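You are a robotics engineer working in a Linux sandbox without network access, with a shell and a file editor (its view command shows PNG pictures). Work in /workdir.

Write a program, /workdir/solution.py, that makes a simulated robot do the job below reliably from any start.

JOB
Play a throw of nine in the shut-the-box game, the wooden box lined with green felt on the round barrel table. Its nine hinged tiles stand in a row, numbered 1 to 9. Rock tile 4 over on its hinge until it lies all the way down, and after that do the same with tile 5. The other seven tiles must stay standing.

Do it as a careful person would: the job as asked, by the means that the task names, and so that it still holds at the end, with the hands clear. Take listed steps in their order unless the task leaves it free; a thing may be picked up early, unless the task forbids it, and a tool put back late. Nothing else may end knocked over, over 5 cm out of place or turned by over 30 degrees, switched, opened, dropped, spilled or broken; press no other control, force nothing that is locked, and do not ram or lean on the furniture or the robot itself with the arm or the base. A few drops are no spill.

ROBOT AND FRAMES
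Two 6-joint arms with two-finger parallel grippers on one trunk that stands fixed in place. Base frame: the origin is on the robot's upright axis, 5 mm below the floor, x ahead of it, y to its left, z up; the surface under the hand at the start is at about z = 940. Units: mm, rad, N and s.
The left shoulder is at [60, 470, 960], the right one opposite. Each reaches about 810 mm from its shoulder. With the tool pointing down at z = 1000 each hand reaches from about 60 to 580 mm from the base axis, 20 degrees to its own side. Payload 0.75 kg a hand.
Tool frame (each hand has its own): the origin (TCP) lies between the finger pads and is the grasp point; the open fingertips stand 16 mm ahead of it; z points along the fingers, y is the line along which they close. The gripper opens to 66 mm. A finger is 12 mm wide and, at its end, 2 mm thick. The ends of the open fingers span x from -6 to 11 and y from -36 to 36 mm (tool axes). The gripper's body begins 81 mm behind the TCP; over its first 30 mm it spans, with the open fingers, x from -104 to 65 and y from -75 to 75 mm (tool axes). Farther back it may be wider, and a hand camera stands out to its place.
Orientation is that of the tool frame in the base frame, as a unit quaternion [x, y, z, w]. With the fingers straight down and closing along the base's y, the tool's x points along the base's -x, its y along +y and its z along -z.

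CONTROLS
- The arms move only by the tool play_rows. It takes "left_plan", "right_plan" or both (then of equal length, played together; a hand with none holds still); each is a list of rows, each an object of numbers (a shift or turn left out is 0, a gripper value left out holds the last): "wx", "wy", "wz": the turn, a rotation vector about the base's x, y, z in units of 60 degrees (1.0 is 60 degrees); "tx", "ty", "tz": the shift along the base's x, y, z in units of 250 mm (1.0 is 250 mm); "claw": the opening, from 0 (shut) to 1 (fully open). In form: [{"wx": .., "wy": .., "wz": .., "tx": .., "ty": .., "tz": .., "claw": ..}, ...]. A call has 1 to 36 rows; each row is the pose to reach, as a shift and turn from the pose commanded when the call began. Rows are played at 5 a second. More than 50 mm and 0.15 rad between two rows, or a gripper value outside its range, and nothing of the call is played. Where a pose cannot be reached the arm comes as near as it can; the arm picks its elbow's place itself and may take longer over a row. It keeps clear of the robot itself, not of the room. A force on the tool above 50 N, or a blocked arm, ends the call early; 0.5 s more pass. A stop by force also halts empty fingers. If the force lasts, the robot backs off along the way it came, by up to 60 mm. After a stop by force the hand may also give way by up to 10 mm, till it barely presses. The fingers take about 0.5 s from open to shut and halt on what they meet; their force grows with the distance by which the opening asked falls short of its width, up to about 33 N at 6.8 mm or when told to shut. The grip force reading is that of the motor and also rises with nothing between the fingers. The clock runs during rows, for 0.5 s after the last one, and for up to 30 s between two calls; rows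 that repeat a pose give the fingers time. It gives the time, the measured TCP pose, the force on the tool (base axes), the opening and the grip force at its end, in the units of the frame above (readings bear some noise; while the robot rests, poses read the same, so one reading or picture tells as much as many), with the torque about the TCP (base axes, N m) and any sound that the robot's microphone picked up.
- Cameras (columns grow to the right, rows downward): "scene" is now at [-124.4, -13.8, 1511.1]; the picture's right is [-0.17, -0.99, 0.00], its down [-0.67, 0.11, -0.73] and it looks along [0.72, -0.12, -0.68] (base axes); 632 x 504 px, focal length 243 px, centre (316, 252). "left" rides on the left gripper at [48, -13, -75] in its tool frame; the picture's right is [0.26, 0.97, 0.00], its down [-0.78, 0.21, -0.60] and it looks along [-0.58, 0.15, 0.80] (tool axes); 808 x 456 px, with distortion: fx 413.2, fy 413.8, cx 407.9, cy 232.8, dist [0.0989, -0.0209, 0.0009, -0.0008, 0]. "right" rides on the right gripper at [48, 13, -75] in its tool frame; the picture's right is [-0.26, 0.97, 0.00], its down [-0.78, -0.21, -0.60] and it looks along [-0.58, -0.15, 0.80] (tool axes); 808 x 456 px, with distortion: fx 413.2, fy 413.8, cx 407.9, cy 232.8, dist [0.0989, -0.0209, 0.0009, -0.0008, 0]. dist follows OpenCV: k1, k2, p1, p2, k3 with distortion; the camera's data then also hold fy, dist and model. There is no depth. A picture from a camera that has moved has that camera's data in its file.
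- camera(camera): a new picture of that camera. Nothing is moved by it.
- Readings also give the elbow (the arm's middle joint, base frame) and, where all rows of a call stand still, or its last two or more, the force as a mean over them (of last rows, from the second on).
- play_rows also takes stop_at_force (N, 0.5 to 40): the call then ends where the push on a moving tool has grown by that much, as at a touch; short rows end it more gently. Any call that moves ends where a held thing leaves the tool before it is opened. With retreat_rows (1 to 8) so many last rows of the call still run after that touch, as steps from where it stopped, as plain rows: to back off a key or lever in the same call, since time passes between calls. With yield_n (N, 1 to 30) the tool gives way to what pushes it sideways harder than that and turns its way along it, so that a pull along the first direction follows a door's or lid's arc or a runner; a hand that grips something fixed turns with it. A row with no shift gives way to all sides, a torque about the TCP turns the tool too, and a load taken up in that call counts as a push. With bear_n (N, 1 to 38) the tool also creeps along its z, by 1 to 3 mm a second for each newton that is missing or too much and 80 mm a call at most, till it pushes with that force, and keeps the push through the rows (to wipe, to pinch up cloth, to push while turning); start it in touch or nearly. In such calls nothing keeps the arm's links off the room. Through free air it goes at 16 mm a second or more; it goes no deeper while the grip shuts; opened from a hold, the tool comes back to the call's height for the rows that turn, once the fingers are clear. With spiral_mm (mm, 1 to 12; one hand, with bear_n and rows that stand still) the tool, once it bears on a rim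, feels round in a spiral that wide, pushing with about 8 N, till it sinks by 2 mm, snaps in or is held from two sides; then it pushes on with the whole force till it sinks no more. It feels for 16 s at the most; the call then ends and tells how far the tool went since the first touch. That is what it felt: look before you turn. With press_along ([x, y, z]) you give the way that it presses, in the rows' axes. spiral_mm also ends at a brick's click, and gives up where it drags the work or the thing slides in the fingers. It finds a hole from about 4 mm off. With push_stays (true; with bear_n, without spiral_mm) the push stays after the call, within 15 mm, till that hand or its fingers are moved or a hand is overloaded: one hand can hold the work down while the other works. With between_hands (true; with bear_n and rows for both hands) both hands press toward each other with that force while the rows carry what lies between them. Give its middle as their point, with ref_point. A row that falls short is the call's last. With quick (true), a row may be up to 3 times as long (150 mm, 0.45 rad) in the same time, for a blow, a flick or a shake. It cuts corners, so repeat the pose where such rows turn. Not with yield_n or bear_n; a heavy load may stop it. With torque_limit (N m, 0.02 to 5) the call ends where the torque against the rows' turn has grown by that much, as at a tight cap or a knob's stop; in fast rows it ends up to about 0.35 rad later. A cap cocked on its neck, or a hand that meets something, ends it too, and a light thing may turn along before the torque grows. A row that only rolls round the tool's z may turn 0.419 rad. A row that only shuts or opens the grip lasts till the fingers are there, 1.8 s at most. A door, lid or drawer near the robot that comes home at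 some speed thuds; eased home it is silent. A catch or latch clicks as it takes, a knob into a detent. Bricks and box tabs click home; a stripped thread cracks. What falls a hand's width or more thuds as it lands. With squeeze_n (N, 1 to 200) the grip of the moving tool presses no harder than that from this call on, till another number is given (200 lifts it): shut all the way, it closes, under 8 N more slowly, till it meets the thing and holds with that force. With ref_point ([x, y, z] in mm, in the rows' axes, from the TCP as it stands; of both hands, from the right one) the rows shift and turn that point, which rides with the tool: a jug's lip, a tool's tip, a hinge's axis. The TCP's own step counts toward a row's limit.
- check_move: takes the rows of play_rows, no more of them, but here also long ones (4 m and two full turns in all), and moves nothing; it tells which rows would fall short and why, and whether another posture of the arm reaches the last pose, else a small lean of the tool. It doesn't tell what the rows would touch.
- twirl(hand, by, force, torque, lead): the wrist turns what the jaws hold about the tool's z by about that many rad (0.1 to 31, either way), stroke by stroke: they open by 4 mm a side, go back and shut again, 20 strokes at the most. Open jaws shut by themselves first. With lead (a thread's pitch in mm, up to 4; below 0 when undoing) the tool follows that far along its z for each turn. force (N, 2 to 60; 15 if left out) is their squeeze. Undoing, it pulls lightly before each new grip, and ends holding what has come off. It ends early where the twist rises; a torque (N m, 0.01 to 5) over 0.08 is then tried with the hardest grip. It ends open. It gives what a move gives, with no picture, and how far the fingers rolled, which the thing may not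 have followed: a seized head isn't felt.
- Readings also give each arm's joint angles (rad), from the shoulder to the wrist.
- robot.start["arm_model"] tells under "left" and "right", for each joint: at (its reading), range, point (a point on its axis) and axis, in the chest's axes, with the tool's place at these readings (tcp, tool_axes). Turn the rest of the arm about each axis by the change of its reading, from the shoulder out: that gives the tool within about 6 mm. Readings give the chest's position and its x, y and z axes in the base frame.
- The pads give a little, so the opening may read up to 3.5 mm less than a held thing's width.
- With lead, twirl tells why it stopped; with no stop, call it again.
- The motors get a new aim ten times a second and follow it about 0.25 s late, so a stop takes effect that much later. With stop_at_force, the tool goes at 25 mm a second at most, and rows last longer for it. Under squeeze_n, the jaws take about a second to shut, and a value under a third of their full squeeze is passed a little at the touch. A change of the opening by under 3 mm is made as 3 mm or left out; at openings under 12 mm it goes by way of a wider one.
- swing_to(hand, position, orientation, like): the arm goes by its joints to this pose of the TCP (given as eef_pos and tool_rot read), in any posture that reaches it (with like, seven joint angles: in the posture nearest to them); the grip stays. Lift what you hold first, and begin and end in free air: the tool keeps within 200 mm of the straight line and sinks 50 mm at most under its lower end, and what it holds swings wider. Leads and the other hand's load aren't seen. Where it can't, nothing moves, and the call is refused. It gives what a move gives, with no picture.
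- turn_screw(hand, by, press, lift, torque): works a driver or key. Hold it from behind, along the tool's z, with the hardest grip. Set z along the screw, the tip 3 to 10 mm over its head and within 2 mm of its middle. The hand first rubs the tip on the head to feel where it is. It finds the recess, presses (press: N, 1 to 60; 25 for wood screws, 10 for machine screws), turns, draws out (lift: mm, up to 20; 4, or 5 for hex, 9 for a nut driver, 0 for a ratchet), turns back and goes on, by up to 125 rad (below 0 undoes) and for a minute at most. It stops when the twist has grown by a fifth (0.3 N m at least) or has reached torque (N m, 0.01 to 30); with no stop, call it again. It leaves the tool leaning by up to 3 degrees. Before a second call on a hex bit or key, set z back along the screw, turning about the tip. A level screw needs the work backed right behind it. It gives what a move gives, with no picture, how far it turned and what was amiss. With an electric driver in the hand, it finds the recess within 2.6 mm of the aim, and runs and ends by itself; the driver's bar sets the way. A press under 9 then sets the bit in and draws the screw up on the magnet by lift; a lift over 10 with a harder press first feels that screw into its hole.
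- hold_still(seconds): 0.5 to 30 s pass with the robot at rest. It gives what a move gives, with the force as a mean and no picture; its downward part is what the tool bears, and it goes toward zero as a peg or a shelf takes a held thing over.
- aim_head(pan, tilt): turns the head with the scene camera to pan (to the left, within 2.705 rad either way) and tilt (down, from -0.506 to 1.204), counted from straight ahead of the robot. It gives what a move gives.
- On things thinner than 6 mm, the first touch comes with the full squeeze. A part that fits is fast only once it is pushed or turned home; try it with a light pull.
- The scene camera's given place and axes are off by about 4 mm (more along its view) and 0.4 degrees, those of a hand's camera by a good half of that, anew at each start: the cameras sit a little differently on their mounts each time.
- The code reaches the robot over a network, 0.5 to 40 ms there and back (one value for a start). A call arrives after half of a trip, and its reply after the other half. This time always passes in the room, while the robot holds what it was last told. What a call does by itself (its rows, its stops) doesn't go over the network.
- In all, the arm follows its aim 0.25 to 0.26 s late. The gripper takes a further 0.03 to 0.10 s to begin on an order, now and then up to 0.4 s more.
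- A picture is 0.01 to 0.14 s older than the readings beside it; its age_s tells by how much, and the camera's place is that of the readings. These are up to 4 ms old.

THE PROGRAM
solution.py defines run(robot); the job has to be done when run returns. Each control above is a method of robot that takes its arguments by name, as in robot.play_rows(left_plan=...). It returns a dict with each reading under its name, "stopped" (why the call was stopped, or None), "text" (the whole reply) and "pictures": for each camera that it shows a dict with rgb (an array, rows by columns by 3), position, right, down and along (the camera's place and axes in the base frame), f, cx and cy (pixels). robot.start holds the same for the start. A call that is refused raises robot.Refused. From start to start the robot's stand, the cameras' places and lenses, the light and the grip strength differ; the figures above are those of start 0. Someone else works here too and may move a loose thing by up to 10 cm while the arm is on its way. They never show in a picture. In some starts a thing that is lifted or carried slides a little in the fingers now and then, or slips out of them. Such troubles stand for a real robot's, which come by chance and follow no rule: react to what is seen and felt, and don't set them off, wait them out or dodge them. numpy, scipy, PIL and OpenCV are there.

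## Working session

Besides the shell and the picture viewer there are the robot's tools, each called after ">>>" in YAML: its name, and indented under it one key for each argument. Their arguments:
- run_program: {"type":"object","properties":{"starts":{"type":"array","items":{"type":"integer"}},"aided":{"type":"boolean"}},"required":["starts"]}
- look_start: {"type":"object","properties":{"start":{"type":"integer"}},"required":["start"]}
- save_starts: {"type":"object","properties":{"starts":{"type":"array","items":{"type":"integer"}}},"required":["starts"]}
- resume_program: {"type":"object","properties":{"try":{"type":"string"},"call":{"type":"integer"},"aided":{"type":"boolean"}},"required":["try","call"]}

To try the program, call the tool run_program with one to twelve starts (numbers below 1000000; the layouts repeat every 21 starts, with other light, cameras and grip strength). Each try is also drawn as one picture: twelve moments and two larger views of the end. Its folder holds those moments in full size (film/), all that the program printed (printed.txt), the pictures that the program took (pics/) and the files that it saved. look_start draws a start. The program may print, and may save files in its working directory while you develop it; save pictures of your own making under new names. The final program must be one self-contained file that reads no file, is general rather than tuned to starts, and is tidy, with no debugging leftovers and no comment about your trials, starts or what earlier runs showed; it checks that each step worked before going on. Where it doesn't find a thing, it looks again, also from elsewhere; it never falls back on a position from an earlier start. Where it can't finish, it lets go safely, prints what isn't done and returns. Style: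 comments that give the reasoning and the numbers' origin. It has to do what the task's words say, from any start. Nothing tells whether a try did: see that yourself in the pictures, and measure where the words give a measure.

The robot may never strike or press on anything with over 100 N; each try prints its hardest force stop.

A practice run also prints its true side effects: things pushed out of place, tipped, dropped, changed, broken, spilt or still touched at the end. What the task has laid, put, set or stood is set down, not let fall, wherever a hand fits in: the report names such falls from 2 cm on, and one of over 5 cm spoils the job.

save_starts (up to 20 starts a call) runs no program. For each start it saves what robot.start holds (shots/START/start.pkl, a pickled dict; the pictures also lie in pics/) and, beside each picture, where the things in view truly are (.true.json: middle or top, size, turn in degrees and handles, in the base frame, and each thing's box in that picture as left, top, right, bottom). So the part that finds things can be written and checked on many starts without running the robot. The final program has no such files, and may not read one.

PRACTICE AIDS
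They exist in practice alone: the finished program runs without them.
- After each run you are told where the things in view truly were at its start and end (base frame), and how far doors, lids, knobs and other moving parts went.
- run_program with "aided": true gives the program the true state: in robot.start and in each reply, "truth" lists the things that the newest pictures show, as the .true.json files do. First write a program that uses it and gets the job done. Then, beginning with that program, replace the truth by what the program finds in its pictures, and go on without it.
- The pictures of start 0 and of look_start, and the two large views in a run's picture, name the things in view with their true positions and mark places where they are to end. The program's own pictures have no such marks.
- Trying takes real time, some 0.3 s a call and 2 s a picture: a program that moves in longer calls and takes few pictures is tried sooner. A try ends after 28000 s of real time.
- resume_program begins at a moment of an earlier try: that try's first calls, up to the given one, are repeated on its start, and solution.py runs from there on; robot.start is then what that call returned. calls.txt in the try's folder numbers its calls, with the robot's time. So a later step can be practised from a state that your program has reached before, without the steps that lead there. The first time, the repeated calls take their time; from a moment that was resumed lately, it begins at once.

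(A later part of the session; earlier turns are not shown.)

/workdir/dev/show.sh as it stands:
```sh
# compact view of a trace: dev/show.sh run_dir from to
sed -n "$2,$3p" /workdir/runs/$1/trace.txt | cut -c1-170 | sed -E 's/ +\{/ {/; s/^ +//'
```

```bash
cd /workdir; cat src/a_vision.py
```

```text
from collections import namedtuple

import cv2
import numpy as np
from scipy.spatial.transform import Rotation

# ---------------------------------------------------------------------------
# The game's shape
#
# Box frame (mm): origin under the box's middle, x along the row from tile 1 to
# tile 9, y from the felt ("front") to the tiles ("rear"), z up.  The sizes are
# the game's own.  Where it stands comes from the pictures alone.
# ---------------------------------------------------------------------------
BOX_HALF = np.array([170.0, 100.0])
WALL_THICK, WALL_HIGH, WALL_ROUND = 10.0, 29.5, 4.0
FLOOR_Z, FELT_END = 8.0, 15.0
TILES = range(1, 10)
TILE_PITCH, HINGE_Y, HINGE_Z = 34.0, 60.0, 22.0
TILE_WIDE, TILE_THICK, TILE_FOOT, TILE_TOP, TILE_ROUND = 26.0, 6.0, -4.0, 45.5, 0.5
TILE_LEAN = 20.0    # degrees that a standing tile (hinge angle 0) leans to the rear
TILE_DOWN = 105.0   # hinge angle at which a tile lies on its stop

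# A finger's end in the tool frame (mm).  Behind it the finger widens like a
# pyramid, up to a round knuckle on the camera's side.
TIP = np.array([8.2, 0.0, 15.2])   # the corner nearest to the camera; paths are given for it
TIP_WIDE, TIP_THICK = 9.7, 2.6
FLARE_NEAR, FLARE_FAR, FLARE_OUTER, FLARE_INNER = 0.2, 0.36, 0.44, 0.1   # per mm behind the end
OPEN_WIDTH = 66.0

POINT_SPACING = 0.012   # rad between the sample points of an edge: 5 px in a hand camera

Block = namedtuple("Block", "centre axes half rounding")
Edges = namedtuple("Edges", "points directions")
Pose = namedtuple("Pose", "axes place")
Fit = namedtuple("Fit", "pose evidence share")


def turn(rotation_vector):
    return Rotation.from_rotvec(rotation_vector).as_matrix()


def turn_between(start, end):
    return Rotation.from_matrix(end @ start.T).as_rotvec()


def tile_point(tile, angle, along, back=0.0):
    """The point `along` a tile from its hinge and `back` behind its middle plane."""
    lean = np.radians(TILE_LEAN - angle)
    return np.array([TILE_PITCH * (tile - 5),
                     HINGE_Y + along * np.sin(lean) + back * np.cos(lean),
                     HINGE_Z + along * np.cos(lean) - back * np.sin(lean)])


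def tile_block(tile, angle):
    return Block(tile_point(tile, angle, (TILE_FOOT + TILE_TOP) / 2),
                 turn([np.radians(angle - TILE_LEAN), 0, 0]),
                 np.array([TILE_WIDE, TILE_THICK, TILE_TOP - TILE_FOOT]) / 2, TILE_ROUND)


def wall_block(across, side):
    """The wall at the low (side -1) or high (side 1) end of axis `across`."""
    centre, half = np.array([0, 0, WALL_HIGH / 2]), np.r_[BOX_HALF, WALL_HIGH / 2]
    centre[across] = side * (BOX_HALF[across] - WALL_THICK / 2)
    half[across] = WALL_THICK / 2
    return Block(centre, np.eye(3), half, WALL_ROUND)


def line(start, end):
    """A straight edge as points 1 mm apart."""
    start, end = np.array(start, float), np.array(end, float)
    length = np.linalg.norm(end - start)
    direction = (end - start) / length
    steps = np.arange(0, length, 1.0)[:, None]
    return Edges(start + steps * direction, np.ones_like(steps) * direction)


def join(parts):
    parts = [Edges(np.zeros((0, 3)), np.zeros((0, 3))), *parts]
    return Edges(*(np.vstack(column) for column in zip(*parts)))


def block_edges(block, eye, axis):
    """Those rounded edges along `axis` that face the eye."""
    parts = []
    way, radius = block.axes[:, axis], block.rounding
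    reach = way * (block.half[axis] - 3 * radius)
    i, j = (axis + 1) % 3, (axis + 2) % 3
    for first in (block.axes[:, i], -block.axes[:, i]):
        for second in (block.axes[:, j], -block.axes[:, j]):
            core = (block.centre + first * (block.half[i] - radius)
                    + second * (block.half[j] - radius))
            sight = eye - core - way * ((eye - core) @ way)
            distance = np.linalg.norm(sight)
            least, most = sorted([sight @ first, sight @ second])
            if least <= radius < most:
                # An outline: it lies where the line of sight grazes the rounding.
                outward = np.cross(way, sight / distance)
                outward *= np.sign(outward @ (first + second))
            elif least > 0.25 * distance and radius <= TILE_ROUND:
                # A crease between two faces in view.  The walls' are too blunt to show.
                outward = (first + second) / np.sqrt(2)
            else:
                continue
            middle = core + radius * outward
            if middle[2] > FLOOR_Z:
                parts.append(line(middle - reach, middle + reach))
    return join(parts)


def tile_edges(block, eye):
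    return join([block_edges(block, eye, 0), block_edges(block, eye, 2)])


def visible(edges, blocks, eye):
    """Thins the points evenly as seen from `eye` and drops those that a block hides."""
    sight = edges.points - eye
    apart = np.linalg.norm(np.cross(sight, edges.directions), axis=1) / (sight ** 2).sum(1)
    kept = np.diff(np.floor(np.cumsum(apart) / POINT_SPACING), prepend=0) > 0
    edges = Edges(edges.points[kept], edges.directions[kept])
    seen = np.ones(len(edges.points), bool)
    for block in blocks:
        start = (edges.points - block.centre) @ block.axes
        way = (eye - edges.points) @ block.axes + 1e-9
        half = block.half - 0.4 * block.rounding - 0.3   # else a block hides its own outline
        bounds = np.sort([(-half - start) / way, (half - start) / way], axis=0)
        enters, leaves = bounds[0].max(1), bounds[1].min(1)
        seen &= (enters > leaves) | (leaves < 0) | (enters > 1)
    return Edges(edges.points[seen], edges.directions[seen])


def box_blocks(angles):
    return ([tile_block(tile, angle) for tile, angle in angles.items()]
            + [wall_block(across, side) for across in (0, 1) for side in (-1, 1)])


def box_edges(angles, eye):
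    """All edges of the game that show from `eye`, with the tiles at these hinge angles."""
    (x, y), (inner_x, inner_y) = BOX_HALF, BOX_HALF - WALL_THICK
    parts = [tile_edges(tile_block(tile, angle), eye) for tile, angle in angles.items()]
    for felt_y in (-inner_y, FELT_END):
        parts.append(line([10 - inner_x, felt_y, FLOOR_Z], [inner_x - 10, felt_y, FLOOR_Z]))
    for side in (-1, 1):
        parts += [block_edges(wall_block(0, side), eye, 1),
                  block_edges(wall_block(1, side), eye, 0),
                  line([side * inner_x, 10 - inner_y, FLOOR_Z],
                       [side * inner_x, FELT_END - 5, FLOOR_Z]),
                  line([side * x, 12 - y, 0], [side * x, y - 12, 0]),
                  line([12 - x, side * y, 0], [x - 12, side * y, 0])]
    return visible(join(parts), box_blocks(angles), eye)


def finger_corners(side, width, behind):
    """A finger's corners `behind` its end: near outer, near inner, far outer, far inner."""
    return np.array([[x, side * (width / 2 + y), TIP[2] - behind]
                     for x in (TIP[0] + FLARE_NEAR * behind, TIP[0] - TIP_WIDE - FLARE_FAR * behind)
                     for y in (TIP_THICK + FLARE_OUTER * behind, FLARE_INNER * behind)])


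def finger_edges(width):
    """The outlines of both open fingers as their own camera sees them."""
    parts = []
    for side in (-1, 1):
        end, front, back = (finger_corners(side, width, behind) for behind in (0, 2, 30))
        parts += [line(front[0], back[0]), line(front[3], back[3]),
                  line(0.8 * end[1] + 0.2 * end[3], 0.2 * end[1] + 0.8 * end[3])]
    return join(parts)


# ---------------------------------------------------------------------------
# Fitting a shape's edges to a picture
#
# Colours and light vary too much to go by, so only edges count.
# ---------------------------------------------------------------------------
EDGE_FLOOR = 0.02    # change of log brightness per pixel below which grain drowns an edge
EDGE_BINS = 8        # edge directions told apart in the coarse search
CHANCE = 0.25        # how well a point in the wrong place matches on average


class Picture:
    """A camera's picture without its lens distortion, with the edges in it."""

    def __init__(self, shot):
        self.focal = np.array([shot["f"], shot.get("fy", shot["f"])])
        self.centre = np.array([shot["cx"], shot["cy"]])
        axes = np.c_[shot["right"], shot["down"], shot["along"]]
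        self.pose = Pose(Rotation.from_matrix(axes).as_matrix(), np.array(shot["position"], float))
        rgb = np.asarray(shot["rgb"], np.float32)
        self.size = np.array(rgb.shape[1::-1])
        lens = np.vstack([np.c_[np.diag(self.focal), self.centre], [0, 0, 1]])
        source, _ = cv2.initUndistortRectifyMap(lens, np.array(shot.get("dist", np.zeros(5)), float),
                                                None, lens, rgb.shape[1::-1], cv2.CV_32FC2)
        self.usable = ((source > 2) & (source < self.size - 3)).all(2).astype(np.uint8)
        self.usable[[0, -1]] = self.usable[:, [0, -1]] = 0
        # In the logarithm an edge is as strong in shade as in light; the 20 tames dark grain.
        self.shade = np.log(20 + cv2.remap(rgb, source, None, cv2.INTER_LINEAR,
                                           borderMode=cv2.BORDER_REPLICATE))
        smooth = cv2.GaussianBlur(self.shade, (0, 0), 1.0)
        self.slopes = [cv2.Sobel(smooth, -1, 1, 0) / 8, cv2.Sobel(smooth, -1, 0, 1) / 8]

    def project(self, points, pose):
        """Pixels of the points; the pose may be a stack of poses."""
        seen = (points - pose.place[..., None, :]) @ pose.axes
        depth = np.maximum(seen[..., 2:], 1.0)
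        return seen[..., :2] / depth * self.focal + self.centre - 0.5

    def lookup(self, pixels):
        """Row and column of each pixel; those outside go to the unusable border."""
        whole = np.clip(pixels + 0.5, 0, self.size - 1).astype(int)
        return whole[..., 1], whole[..., 0]

    def normals(self, edges, pose):
        pixels = self.project(edges.points, pose)
        way = self.project(edges.points + 0.5 * edges.directions, pose) - pixels
        way /= np.linalg.norm(way, axis=1, keepdims=True) + 1e-9
        return pixels, np.c_[-way[:, 1], way[:, 0]]

    def mask_fingers(self, mount, width):
        """Marks what the hand's own fingers and knuckles cover as unusable."""
        for side in (-1, 1):
            blade = np.vstack([finger_corners(side, width, behind) for behind in (0, 62)])
            knuckle = np.array([[x, side * (width / 2 + y), z] for y in (0, 24)
                                for x, z in ((0, -44), (22, -44), (31, -52), (0, -68))])
            for part in (blade, knuckle):
                hull = cv2.convexHull(self.project(part, mount).astype(np.int32))
                cv2.fillConvexPoly(self.usable, hull, 0)
                cv2.polylines(self.usable, [hull], True, 0, 12)

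    def nearness(self, widths):
        """For each width (px), how near each pixel is to an edge of each direction.

        What the neighbourhood scores anyway is taken off, so that clutter doesn't attract.
        """
        gx, gy = self.slopes
        direction = 0.5 * np.arctan2(2 * (gx * gy).sum(2), (gx * gx - gy * gy).sum(2))
        strength = np.minimum(100 / EDGE_FLOOR * np.sqrt((gx * gx + gy * gy).sum(2)), 30000)
        found = cv2.Canny((strength * np.cos(direction)).astype(np.int16),
                          (strength * np.sin(direction)).astype(np.int16), 100, 200, L2gradient=True)
        maps = [[] for _ in widths]
        for index in range(EDGE_BINS):
            aligned = np.abs(np.sin(direction - np.pi * index / EDGE_BINS)) < 0.3
            distance = cv2.distanceTransform(1 - (found > 0) * aligned * self.usable, cv2.DIST_L2, 3)
            for stack, width in zip(maps, widths):
                near = np.exp(-0.5 * (np.minimum(distance, 99) / width) ** 2)
                stack.append((near - 0.7 * cv2.blur(near, (61, 61))) * self.usable)
        return np.array(maps)

    def match(self, edges, pose, width):
        """Looks across each model edge for the nearest picture edge of its direction.

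        Returns those edges' pixels, the normals, a weight from 0 to 1, and what is in view.
        """
        pixels, normals = self.normals(edges, pose)
        in_view = self.usable[self.lookup(pixels)] > 0
        if not in_view.any():
            return pixels, normals, np.zeros(len(pixels)), in_view
        steps = np.arange(-3 * width, 3 * width + 0.01, 0.5)
        probes = (pixels[:, None] + steps[:, None] * normals[:, None]).astype(np.float32)
        gx, gy = (cv2.remap(slope, probes, None, cv2.INTER_LINEAR) for slope in self.slopes)
        nx, ny = normals.T[:, :, None, None]
        across = ((gx * nx + gy * ny) ** 2).sum(2)
        askew = ((gy * nx - gx * ny) ** 2).sum(2)
        peak = (across >= np.roll(across, 1, 1)) & (across > np.roll(across, -1, 1))
        # The 16 halves the weight of an edge that runs 14 degrees off.
        quality = peak * across / (across + 16 * askew + EDGE_FLOOR ** 2)
        quality *= np.exp(-0.5 * (steps / width) ** 2) * self.usable[self.lookup(probes)]
        best = steps[quality.argmax(1)]
        return pixels + best[:, None] * normals, normals, quality.max(1) * in_view, in_view

    def evidence(self, edges, pose):
        """How much better than chance the edges match, and the share of them that does."""
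        *_, weights, in_view = self.match(edges, pose, 1.5)
        return weights.sum() - CHANCE * in_view.sum(), weights.sum() / max(in_view.sum(), 1)


class Search:
    """Finds the camera's pose in a shape's frame, near a guess.

    A change of pose is six numbers: a turn about `pivot` and a shift, each
    counted in its expected `spread` (degrees, mm).
    """

    def __init__(self, picture, edges_from, guess, pivot, spread):
        self.picture, self.edges_from, self.guess, self.pivot = picture, edges_from, guess, pivot
        self.spread = np.r_[np.radians(spread[:3]), spread[3:]]

    def pose(self, change):
        change = change * self.spread
        turned = turn(change[..., :3])
        return Pose(turned @ self.guess.axes,
                    self.pivot + turned @ (self.guess.place - self.pivot) + change[..., 3:])

    def pixel_rates(self, points, change):
        """How far the points' pixels move with each of the six numbers."""
        pixels = self.picture.project(points, self.pose(change + 0.01 * np.eye(7, 6, -1)))
        return (pixels[1:] - pixels[0]) / 0.01

    def candidates(self, draws, count=10):
        """Scores many random poses roughly; returns the best that differ from each other."""
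        picture, random = self.picture, np.random.default_rng(0)
        edges = self.edges_from(self.guess.place)
        pixels, normals = picture.normals(edges, self.guess)
        near = np.flatnonzero((np.abs(pixels - picture.size / 2) < picture.size / 2 + 60).all(1))
        if len(near) == 0:
            return []
        near = random.permutation(near)[:300]
        points = edges.points[near]
        bins = np.rint(np.arctan2(*normals[near].T[::-1]) / np.pi * EDGE_BINS).astype(int) % EDGE_BINS

        def score(changes, nearness):
            return np.concatenate([
                nearness[(bins, *picture.lookup(picture.project(points, self.pose(part))))].sum(1)
                for part in np.array_split(changes, 1 + len(changes) // 1000)])

        rough, fine = picture.nearness((6.0, 3.0))
        changes = 1.2 * random.normal(size=(draws, 6))
        changes = changes[np.argsort(-score(changes, rough))[:150]]
        # Each then climbs by random steps that move the points a few pixels.
        rates = self.pixel_rates(points, np.zeros(6)).reshape(6, -1)
        metric = rates @ rates.T / len(points)
        for step in (4.0, 3.0, 2.0):
            stride = np.linalg.cholesky(np.linalg.inv(metric / step ** 2 + 4 * np.eye(6)))
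            trials = changes[:, None] + random.normal(size=(len(changes), 25, 6)) @ stride.T
            trials[:, 0] = changes
            scores = score(trials.reshape(-1, 6), fine).reshape(len(changes), -1)
            changes = trials[np.arange(len(changes)), scores.argmax(1)]
        distinct = []
        for change in changes[np.argsort(-scores.max(1))]:
            if all((change - other) @ metric @ (change - other) > 8 ** 2 for other in distinct):
                distinct.append(change)
        return distinct[:count]

    def refine(self, change):
        """Least squares on the nearest edges, sought in an ever narrower band."""
        for width in (4, 3, 2, 2, 1.5):
            edges = self.edges_from(self.pose(change).place)
            found, normals, weights, _ = self.picture.match(edges, self.pose(change), width)
            rates = (self.pixel_rates(edges.points, change) * normals).sum(2)
            for _ in range(3):
                misses = ((found - self.picture.project(edges.points, self.pose(change))) * normals).sum(1)
                # An edge's points err together, so each counts as if 3 px unsure.
                pull = rates * weights / (1 + (2 * misses / width) ** 2) / 3 ** 2
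                change = change + np.linalg.solve(pull @ rates.T + np.eye(6), pull @ misses - change)
        pose = self.pose(change)
        return Fit(pose, *self.picture.evidence(self.edges_from(pose.place), pose))

    def best(self, draws):
        fits = [self.refine(change) for change in [np.zeros(6), *self.candidates(draws)]]
        return max(fits, key=lambda fit: fit.evidence)


def measure_tile(picture, pose, angles, tile):
    """A tile's hinge angle, or None where too little of the tile shows."""
    others = box_blocks({other: angle for other, angle in angles.items() if other != tile})

    def evidence(angle):
        edges = tile_edges(tile_block(tile, angle), pose.place)
        return picture.evidence(visible(edges, others, pose.place), pose)[0]

    rough = max(np.arange(0, TILE_DOWN + 1, 1.5), key=evidence)
    angle = max(rough + np.arange(-1, 1.1, 0.5), key=evidence)
    return float(angle) if evidence(angle) > 4 else None


def felt_spots(picture, count=3):
    """Box poses (base frame) at which a patch of the felt's size is greener than its rim."""
    cell, table = 4.0, 940.0   # mm; the felt's height is only needed roughly here
    xs, ys = np.arange(150, 1050, cell), np.arange(-550, 450, cell)
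    grid = np.stack([*np.meshgrid(xs, ys), np.full((len(ys), len(xs)), table + FLOOR_Z)], -1)
    pixels = picture.project(grid.reshape(-1, 3), picture.pose).reshape(len(ys), len(xs), 2)
    green = cv2.remap(picture.shade[..., 1] - picture.shade[..., 0], pixels.astype(np.float32),
                      None, cv2.INTER_LINEAR, borderMode=cv2.BORDER_REPLICATE)
    around = np.stack(np.meshgrid(*[np.arange(-220, 221, cell)] * 2), -1)
    front = WALL_THICK - BOX_HALF[1]
    half = np.array([BOX_HALF[0] - WALL_THICK, (FELT_END - front) / 2])
    yaws, scores = np.radians(np.arange(-40, 41, 4)), []
    for yaw in yaws:
        local = around @ turn([0, 0, yaw])[:2, :2] - [0, (FELT_END + front) / 2]
        outside = (np.abs(local) - half).max(2)
        felt, rim = outside < 0, (outside > 0) & (outside < 25)
        scores.append(cv2.filter2D(green, -1, felt / felt.sum() - rim / rim.sum()))
    scores, spots = np.array(scores), []
    for _ in range(count):
        index, row, column = np.unravel_index(scores.argmax(), scores.shape)
        spots.append(Pose(turn([0, 0, yaws[index]]), np.array([xs[column], ys[row], table])))
        scores[:, np.hypot(*(grid[..., :2] - spots[-1].place[:2]).transpose(2, 0, 1)) < 80] = -np.inf
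    return spots


def seen_from(frame, pose):
    """The pose in the axes of `frame`."""
    return Pose(frame.axes.T @ pose.axes, frame.axes.T @ (pose.place - frame.place))


def frame_holding(pose, local):
    """The frame in which `pose` reads as `local`."""
    axes = pose.axes @ local.axes.T
    return Pose(axes, pose.place - axes @ local.place)


def find_box(picture, angles):
    """The box's pose in the base frame from the head's picture, and how well it fits."""
    fits = [Search(picture, lambda eye: box_edges(angles, eye), seen_from(spot, picture.pose),
                   np.zeros(3), [0.3, 0.3, 3, 10, 10, 6]).best(1000)
            for spot in felt_spots(picture)]
    fit = max(fits, key=lambda fit: fit.evidence)
    box = frame_holding(picture.pose, fit.pose)
    yaw = np.arctan2(box.axes[1, 0], box.axes[0, 0])
    return Pose(turn([0, 0, yaw]), box.place), fit
```

```bash
cd /workdir; ls runs; sh dev/show.sh 012_start16 1 125
```

```text
002_start1
003_start1
004_start1
005_start1
006_start1
007_start1
008_start1
009_start0
009_start14
009_start16
009_start5
009_start7
009_start9
010_start16
010_start5
011_start16
012_start16
CAL left sh0.94 [ 3.8 -0.3 -5.2]
CAL right sh0.93 [-1.7  2.4 -0.7]
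== park left
1 l d[9 291 4] tip[273.7 400.2 1143.0] F[10 -5 9] {}(619 -110 955 y-1)
== park right
2 r d[-27 -221 4] tip[272.7 -399.0 1142.3] F[11 5 7] {}(619 -110 955 y-1)
FIND [ 618.9 -109.7  939.4] -1.2 ev80 sh0.61 {}(619 -110 955 y-1)
== survey right range(1, 10)
5 r d[192 277 -86] tip[-150.8 -20.6 110.9] F[-12 -12 -6] {}(619 -110 955 y-1)
LOOK 0 r OK ev304 sh0.79 doff[2.4 -3.4 -3.0] tw[-0 1 0] tip[-148.2 -23.8 108.2] {9: 3.5} {}(619 -110 955 y-1)
== hold
7 r d[107 -73 -23] tip[-41.2 -92.4 83.7] F[-10 -6 -1] {}(619 -110 955 y-1)
LOOK 1 r OK ev96 sh0.82 doff[-0.0 0.7 -0.5] tw[-0 1 -0] tip[-40.9 -91.8 83.4] {} {}(619 -110 955 y-1)
9 r d[26 -4 -33] tip[-15.1 -95.4 49.5] F[-21 -12 -5] {}(619 -110 955 y-1)
LOOK 2 r OK ev80 sh0.76 doff[-0.1 0.5 0.1] tw[-0 1 -0] tip[-14.9 -95.0 49.8] {} {}(619 -110 955 y-1)
11 r d[0 0 0] tip[-13.1 -95.0 50.4] w36 F[5 2 5] {}(619 -110 955 y-1)
12 r d[13 -0 -34] tip[-0.6 -94.4 21.0] F[3 2 7] {}(619 -110 955 y-1)
13 r d[1 -1 -5] tip[-0.3 -93.9 15.8] F[3 3 7] {}(619 -110 955 y-1)
14 r d[0 0 0] tip[-0.0 -94.5 14.9] w10 F[3 3 9] {}(619 -110 955 y-1)
== slide [-85.4  89.9   0. ]
15 r d[-12 13 -3] tip[-3.5 -91.5 14.7] F[24 9 14] {}(616 -107 955 y-2)
16 r d[-21 23 -2] tip[-18.6 -72.9 14.5] F[22 10 14] {}(598 -85 955 y-2)
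17 r d[-15 13 -2] tip[-16.0 -81.9 14.2] F[3 -4 6] {}(583 -72 955 y-2)
18 r d[-11 13 -2] tip[-10.7 -81.1 14.0] F[18 7 15] {}(572 -59 955 y-2)
19 r d[-13 13 -1] tip[-12.3 -80.8 14.0] F[17 8 12] {}(560 -45 955 y-1)
20 r d[-13 11 -1] tip[-14.6 -83.2 13.5] F[6 -2 10] {}(547 -34 955 y-2)
21 r d[-11 13 -1] tip[-11.5 -82.4 13.1] F[18 10 17] {}(535 -21 955 y-2)
22 r d[-0 0 -1] tip[-0.0 -94.5 13.1] F[18 11 17] {}(535 -21 955 y-2)
23 r d[-0 0 -1] tip[-0.0 -94.5 13.1] F[17 11 17] {}(535 -21 955 y-2)
24 r d[12 -10 12] tip[-0.1 -94.7 13.2] F[-17 -15 -0] {}(535 -21 955 y-2)
== survey left
25 l d[140 -304 -87] tip[-120.8 120.7 110.6] F[-12 13 -7] {}(535 -21 955 y-2)
LOOK 3 l OK ev253 sh0.68 doff[-4.0 -0.4 0.2] tw[-2 2 -0] tip[-124.6 120.5 110.6] {} {}(535 -21 955 y-2)
== slide [-2.8  2.9  0. ]
== lay_down 4
27 l d[50 36 -18] tip[-73.5 152.2 93.4] F[7 -6 8] {}(535 -21 955 y-2)
LOOK 4 l OK ev281 sh0.71 doff[1.7 0.9 1.1] tw[-3 1 0] tip[-71.8 153.1 94.5] {} {}(535 -21 955 y-2)
29 l d[0 0 0] tip[-72.0 153.1 94.1] w0 F[8 -5 8] {}(535 -21 955 y-2)
30 l d[24 -29 -32] tip[-49.5 129.3 61.5] F[-15 14 -4] {}(535 -21 955 y-2)
31 l d[2 -5 1] tip[-45.5 123.1 63.1] F[-17 13 -8] {}(535 -21 955 y-2)
LOOK 5 l OK ev154 sh0.70 doff[0.3 1.0 -0.7] tw[-3 0 0] tip[-45.4 123.9 62.5] {} {}(535 -21 955 y-2)
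33 l d[12 -22 -10] tip[-32.9 102.2 51.3] F[-19 15 -8] {}(535 -21 955 y-2)
LOOK 6 l OK ev171 sh0.74 doff[0.3 0.2 0.1] tw[-3 1 0] tip[-32.7 102.8 51.4] {} {}(535 -21 955 y-2)
35 l d[-0 -4 -0] tip[-32.7 98.3 52.3] F[-19 17 -8] | r d[0 0 -0] F[-17 -14 -0] {}(535 -21 955 y-2)
36 l d[-0 -4 -0] tip[-32.7 94.6 51.5] F[-18 16 -7] | r d[0 0 -0] F[-16 -16 -1] {}(535 -21 955 y-2)
37 l d[-0 -4 0] tip[-32.2 91.7 50.8] F[-19 17 -7] | r d[0 0 -0] F[-16 -15 0] {}(535 -21 955 y-2)
LOOK 7 l OK ev165 sh0.72 doff[0.0 0.2 -0.2] tw[-3 1 0] tip[-32.1 92.2 50.7] {} {}(535 -21 955 y-2)
39 l d[-0 -4 0] tip[-31.7 87.4 51.2] F[-19 18 -8] | r d[0 0 -0] F[-2 -2 4] {}(535 -21 955 y-2)
40 l d[-0 -4 -0] tip[-31.4 86.3 51.7] F[-17 17 -4] | r d[-0 -0 -0] F[3 4 7] {}(536 -22 955 y-2)
41 l d[-2 -5 -0] tip[-31.5 85.8 51.6] F[-5 10 1] | r d[-3 3 0] F[6 4 9] {}(537 -23 955 y-2)
LOOK 8 l OK ev171 sh0.71 doff[0.3 0.3 -0.1] tw[-3 1 -0] tip[-32.2 87.0 51.4] {} {}(537 -23 955 y-2)
43 l d[-2 -5 -0] tip[-32.1 86.9 51.5] F[-22 25 -6] | r d[-4 4 0] F[8 1 8] {}(537 -23 955 y-2)
44 l d[-2 -5 -0] tip[-31.7 86.2 51.4] F[-22 27 -6] | r d[-4 5 0] F[18 9 12] {}(537 -23 955 y-2)
45 l d[-2 -5 -0] tip[-31.2 85.1 52.0] F[-23 32 -6] | r d[-4 5 0] F[15 3 11] {4: 1.5}(537 -24 955 y-2)
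LOOK 9 l OK ev159 sh0.69 doff[-0.7 0.2 0.2] tw[-3 1 0] tip[-32.3 85.9 52.0] {} {4: 1.5}(537 -24 955 y-2)
47 l d[-3 -5 -0] tip[-32.2 85.1 52.3] F[-20 29 -2] | r d[-5 6 0] F[15 -1 10] {4: 2.4}(537 -24 955 y-2)
48 l d[-3 -4 1] tip[-32.3 82.0 53.5] F[-18 32 -4] | r d[-5 6 0] F[13 -6 9] {4: 6.5}(537 -24 955 y-2)
49 l d[-0 -4 2] tip[-32.2 76.4 54.6] F[-19 32 -7] | r d[-2 2 0] F[19 -1 10] {4: 13.7}(537 -24 955 y-2)
LOOK 10 l OK ev144 sh0.61 doff[-0.1 0.9 0.2] tw[-3 1 0] tip[-31.9 77.0 54.9] {4: 13.0} {4: 13.7}(537 -24 955 y-2)
51 l d[0 -4 1] tip[-31.3 75.1 54.2] F[-21 36 -8] | r d[-2 2 0] F[-1 -22 1] {4: 17.7}(536 -24 955 y-2)
52 l d[-2 -3 2] tip[-31.4 71.9 54.7] F[-10 26 -2] | r d[-1 2 -0] F[-2 -24 1] {4: 22.3}(534 -24 955 y-2)
53 l d[-3 -3 2] tip[-31.1 63.7 56.5] F[6 9 7] | r d[1 2 0] F[4 -10 7] {4: 37.9}(524 -12 955 y0)
LOOK 11 l OK ev112 sh0.49 doff[2.0 3.5 2.0] tw[-2 0 -1] tip[-21.5 56.3 58.5] {4: 42.0} {4: 38.3}(523 -12 955 y0)
55 l d[-8 -3 -12] tip[-22.0 54.0 58.0] F[24 -4 17] | r d[9 -10 0] F[5 -1 13] {4: 41.4}(522 -10 955 y1)
56 l d[-9 -3 -5] tip[-27.0 49.4 58.2] F[20 2 13] | r d[10 -12 0] F[7 8 14] {4: 41.5}(518 -12 955 y3)
57 l d[-5 -4 -5] tip[-35.9 45.8 58.1] F[0 17 5] | r d[6 -8 0] F[-8 -7 5] {4: 41.5}(513 -15 955 y7)
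LOOK 12 l FAIL ev84 sh0.43 doff[0.0 0.0 0.0] tw[-2 0 -1] tip[-37.4 48.6 58.1] {4: 42.0} {4: 41.5}(513 -15 955 y7)
59 l d[3 -3 -4] tip[-38.8 42.8 57.9] F[-6 23 5] | r d[7 -8 1] F[-9 -5 3] {4: 41.6}(513 -19 955 y9)
60 l d[7 -2 -5] tip[-41.4 39.6 57.5] F[-10 24 7] | r d[4 -4 1] F[-18 -13 0] {4: 41.7}(515 -25 955 y10)
61 l d[11 -2 -6] tip[-39.7 38.8 49.0] F[-14 23 6] | r d[-1 2 1] F[-25 -22 -5] {4: 46.6}(516 -27 955 y11)
LOOK 13 l FAIL ev32 sh0.32 doff[0.0 0.0 0.0] tw[-2 0 -1] tip[-41.5 40.1 49.0] {4: 42.0} {4: 46.6}(516 -27 955 y11)
63 l d[9 -1 -8] tip[-35.6 40.0 38.4] F[-14 24 7] | r d[-1 1 1] F[4 5 9] {4: 47.7}(518 -27 955 y11)
64 l d[6 -4 -4] tip[-30.8 35.5 35.0] F[-16 25 8] | r d[-2 -0 1] F[14 12 11] {4: 48.1}(519 -28 955 y11)
65 l d[1 -4 -3] tip[-28.5 34.0 32.4] F[-11 20 11] | r d[-4 2 1] F[13 8 7] {4: 48.5}(518 -28 955 y11)
LOOK 14 l FAIL ev9 sh0.28 doff[0.0 0.0 0.0] tw[-2 0 -1] tip[-28.4 34.2 32.4] {4: 42.0} {4: 48.5}(518 -28 955 y11)
67 l d[-1 -3 -4] tip[-29.4 31.4 32.3] F[-14 24 10] | r d[-4 2 1] F[-10 -16 -7] {4: 48.6}(517 -31 955 y10)
68 l d[-7 -6 -5] tip[-24.3 33.2 31.3] F[-1 15 16] | r d[-3 8 1] F[-3 -14 -1] {4: 49.3}(516 -31 955 y10)
69 l d[-7 -5 -2] tip[-23.1 32.0 30.5] F[8 10 20] | r d[-2 6 1] F[5 -7 7] {4: 51.0}(516 -31 955 y10)
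LOOK 15 l FAIL ev17 sh0.30 doff[0.0 0.0 0.0] tw[-2 0 -1] tip[-23.6 31.8 30.5] {4: 42.0} {4: 51.0}(516 -31 955 y10)
71 l d[-7 -4 -3] tip[-24.7 32.8 28.6] F[10 12 19] | r d[-2 6 1] F[6 -8 6] {4: 54.4}(515 -27 955 y11)
72 l d[-5 -1 -4] tip[-25.4 29.0 28.6] F[29 -7 30] | r d[-1 2 1] F[-4 -19 -0] {4: 54.6}(514 -27 955 y11)
73 l d[-6 -2 -7] tip[-26.1 28.7 28.4] F[8 17 22] | r d[-2 2 1] F[-12 -29 -6] {4: 54.9}(513 -26 955 y11)
LOOK 16 l FAIL ev11 sh0.28 doff[0.0 0.0 0.0] tw[-2 0 -1] tip[-25.5 28.1 28.3] {4: 42.0} {4: 54.9}(513 -26 955 y11)
75 l d[-6 -2 -7] tip[-25.5 29.5 28.0] F[-14 15 -7] | r d[-2 2 1] F[-11 -10 -5] stopped in row 3 (left hand): the force on the tool passed its limit at 50 N (the readin
!! TROUBLE lay_down stopped in row 3 (left hand): the force on the tool passed its limit at 50 N (the readings are from after the stop); the commanded pose is now the mea
== park left
76 l d[-2 2 72] tip[-22.4 26.0 80.0] F[7 -5 -5] {4: 56.4}(512 -24 955 y11)
77 l d[-2 2 20] tip[-22.4 25.9 100.9] F[9 -9 -2] {4: 56.4}(512 -24 955 y11)
78 l d[-231 393 98] tip[-269.4 415.3 232.7] F[10 -6 10] {4: 56.4}(512 -24 955 y11)
== park right
79 r d[0 0 0] tip[0.1 -94.9 13.1] w36 F[-14 -12 -5] {4: 56.4}(512 -24 955 y11)
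80 r d[-2 -1 87] tip[4.4 -93.8 80.4] F[0 -1 -8] {4: 56.4}(512 -24 955 y11)
81 r d[-2 -2 19] tip[3.3 -93.8 102.9] F[13 12 3] {4: 56.4}(512 -24 955 y11)
82 r d[-255 -284 96] tip[-253.0 -384.5 225.2] F[8 5 5] {4: 56.4}(512 -24 955 y11)
FIND [512.7 -25.  937.8] 11.1 ev83 sh0.60 {4: 56.4}(512 -24 955 y11)
== survey right range(1, 10)
85 r d[95 330 -113] tip[-152.5 -19.8 113.0] F[-8 -13 -5] {4: 56.4}(512 -24 955 y11)
86 r d[0 0 0] tip[-153.0 -19.9 112.6] w66 F[-5 -8 -6] {4: 56.4}(512 -24 955 y11)
LOOK 17 r OK ev245 sh0.69 doff[2.4 -7.0 -4.4] tw[-0 1 0] tip[-150.4 -26.5 108.6] {4: 56.0} {4: 56.4}(512 -24 955 y11)
== hold
88 r d[122 -46 -24] tip[-39.7 -90.9 84.7] F[-15 -16 -9] {4: 56.4}(512 -24 955 y11)
LOOK 18 r OK ev94 sh0.81 doff[-0.1 1.0 -0.3] tw[-0 1 -0] tip[-39.8 -90.1 84.6] {} {4: 56.4}(512 -24 955 y11)
90 r d[25 -0 -35] tip[-16.3 -96.7 49.5] F[-14 -12 -3] {4: 56.4}(512 -24 955 y11)
LOOK 19 r OK ev88 sh0.81 doff[0.6 0.7 0.0] tw[-0 1 -0] tip[-15.7 -95.8 49.7] {} {4: 56.4}(512 -24 955 y11)
92 r d[0 0 0] tip[-15.7 -95.8 49.6] w36 F[-16 -12 -4] {4: 56.4}(512 -24 955 y11)
93 r d[15 4 -34] tip[-0.6 -94.1 15.7] F[-16 -12 -2] {4: 56.4}(512 -24 955 y11)
94 r d[0 0 0] tip[1.1 -94.6 16.4] w10 F[-7 -5 2] {4: 56.4}(512 -23 955 y11)
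== slide [0. 0. 0.]
== survey left
95 l d[99 -328 -115] tip[-121.5 122.2 111.8] F[-11 17 -8] {4: 56.4}(512 -23 955 y11)
96 l d[0 0 0] tip[-121.2 121.8 112.1] w66 F[-10 16 -7] {4: 56.4}(512 -23 955 y11)
LOOK 20 l OK ev249 sh0.66 doff[-4.2 1.1 1.9] tw[-1 3 -1] tip[-125.1 122.8 113.9] {} {4: 56.4}(512 -23 955 y11)
== slide [0. 0. 0.]
== lay_down 4
98 l d[42 45 -21] tip[-72.0 153.0 80.4] F[13 -16 5] {4: 56.4}(512 -23 955 y11)
99 l d[-3 4 12] tip[-72.0 157.2 93.0] F[13 -15 6] {4: 56.4}(512 -23 955 y11)
LOOK 21 l OK ev279 sh0.72 doff[3.5 -2.5 -4.9] tw[-2 1 0] tip[-68.5 154.8 88.1] {} {4: 56.4}(512 -23 955 y11)
101 l d[0 0 0] tip[-67.9 155.2 88.1] w0 F[13 -12 4] {4: 56.4}(512 -23 955 y11)
102 l d[27 -27 -26] tip[-52.0 127.3 73.8] F[-14 13 -7] {4: 56.4}(512 -23 955 y11)
103 l d[5 -2 -11] tip[-47.5 124.5 62.9] F[-14 14 -7] {4: 56.4}(512 -23 955 y11)
LOOK 22 l OK ev156 sh0.72 doff[0.8 -0.1 0.6] tw[-2 1 -0] tip[-46.7 124.6 63.2] {} {4: 56.4}(512 -23 955 y11)
105 l d[17 -19 -11] tip[-31.9 102.3 51.7] F[-14 16 -7] {4: 56.4}(512 -23 955 y11)
LOOK 23 l OK ev134 sh0.65 doff[0.3 0.9 -0.0] tw[-2 1 -0] tip[-31.5 103.4 51.5] {} {4: 56.4}(512 -23 955 y11)
107 l d[1 -4 0] tip[-30.8 99.9 52.1] F[-14 17 -7] | r d[-0 -0 0] F[5 5 6] {4: 56.4}(512 -23 955 y11)
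108 l d[1 -4 0] tip[-31.8 96.4 51.5] F[-9 11 -2] | r d[-0 -0 -0] F[4 4 7] {4: 56.4}(512 -23 955 y11)
```

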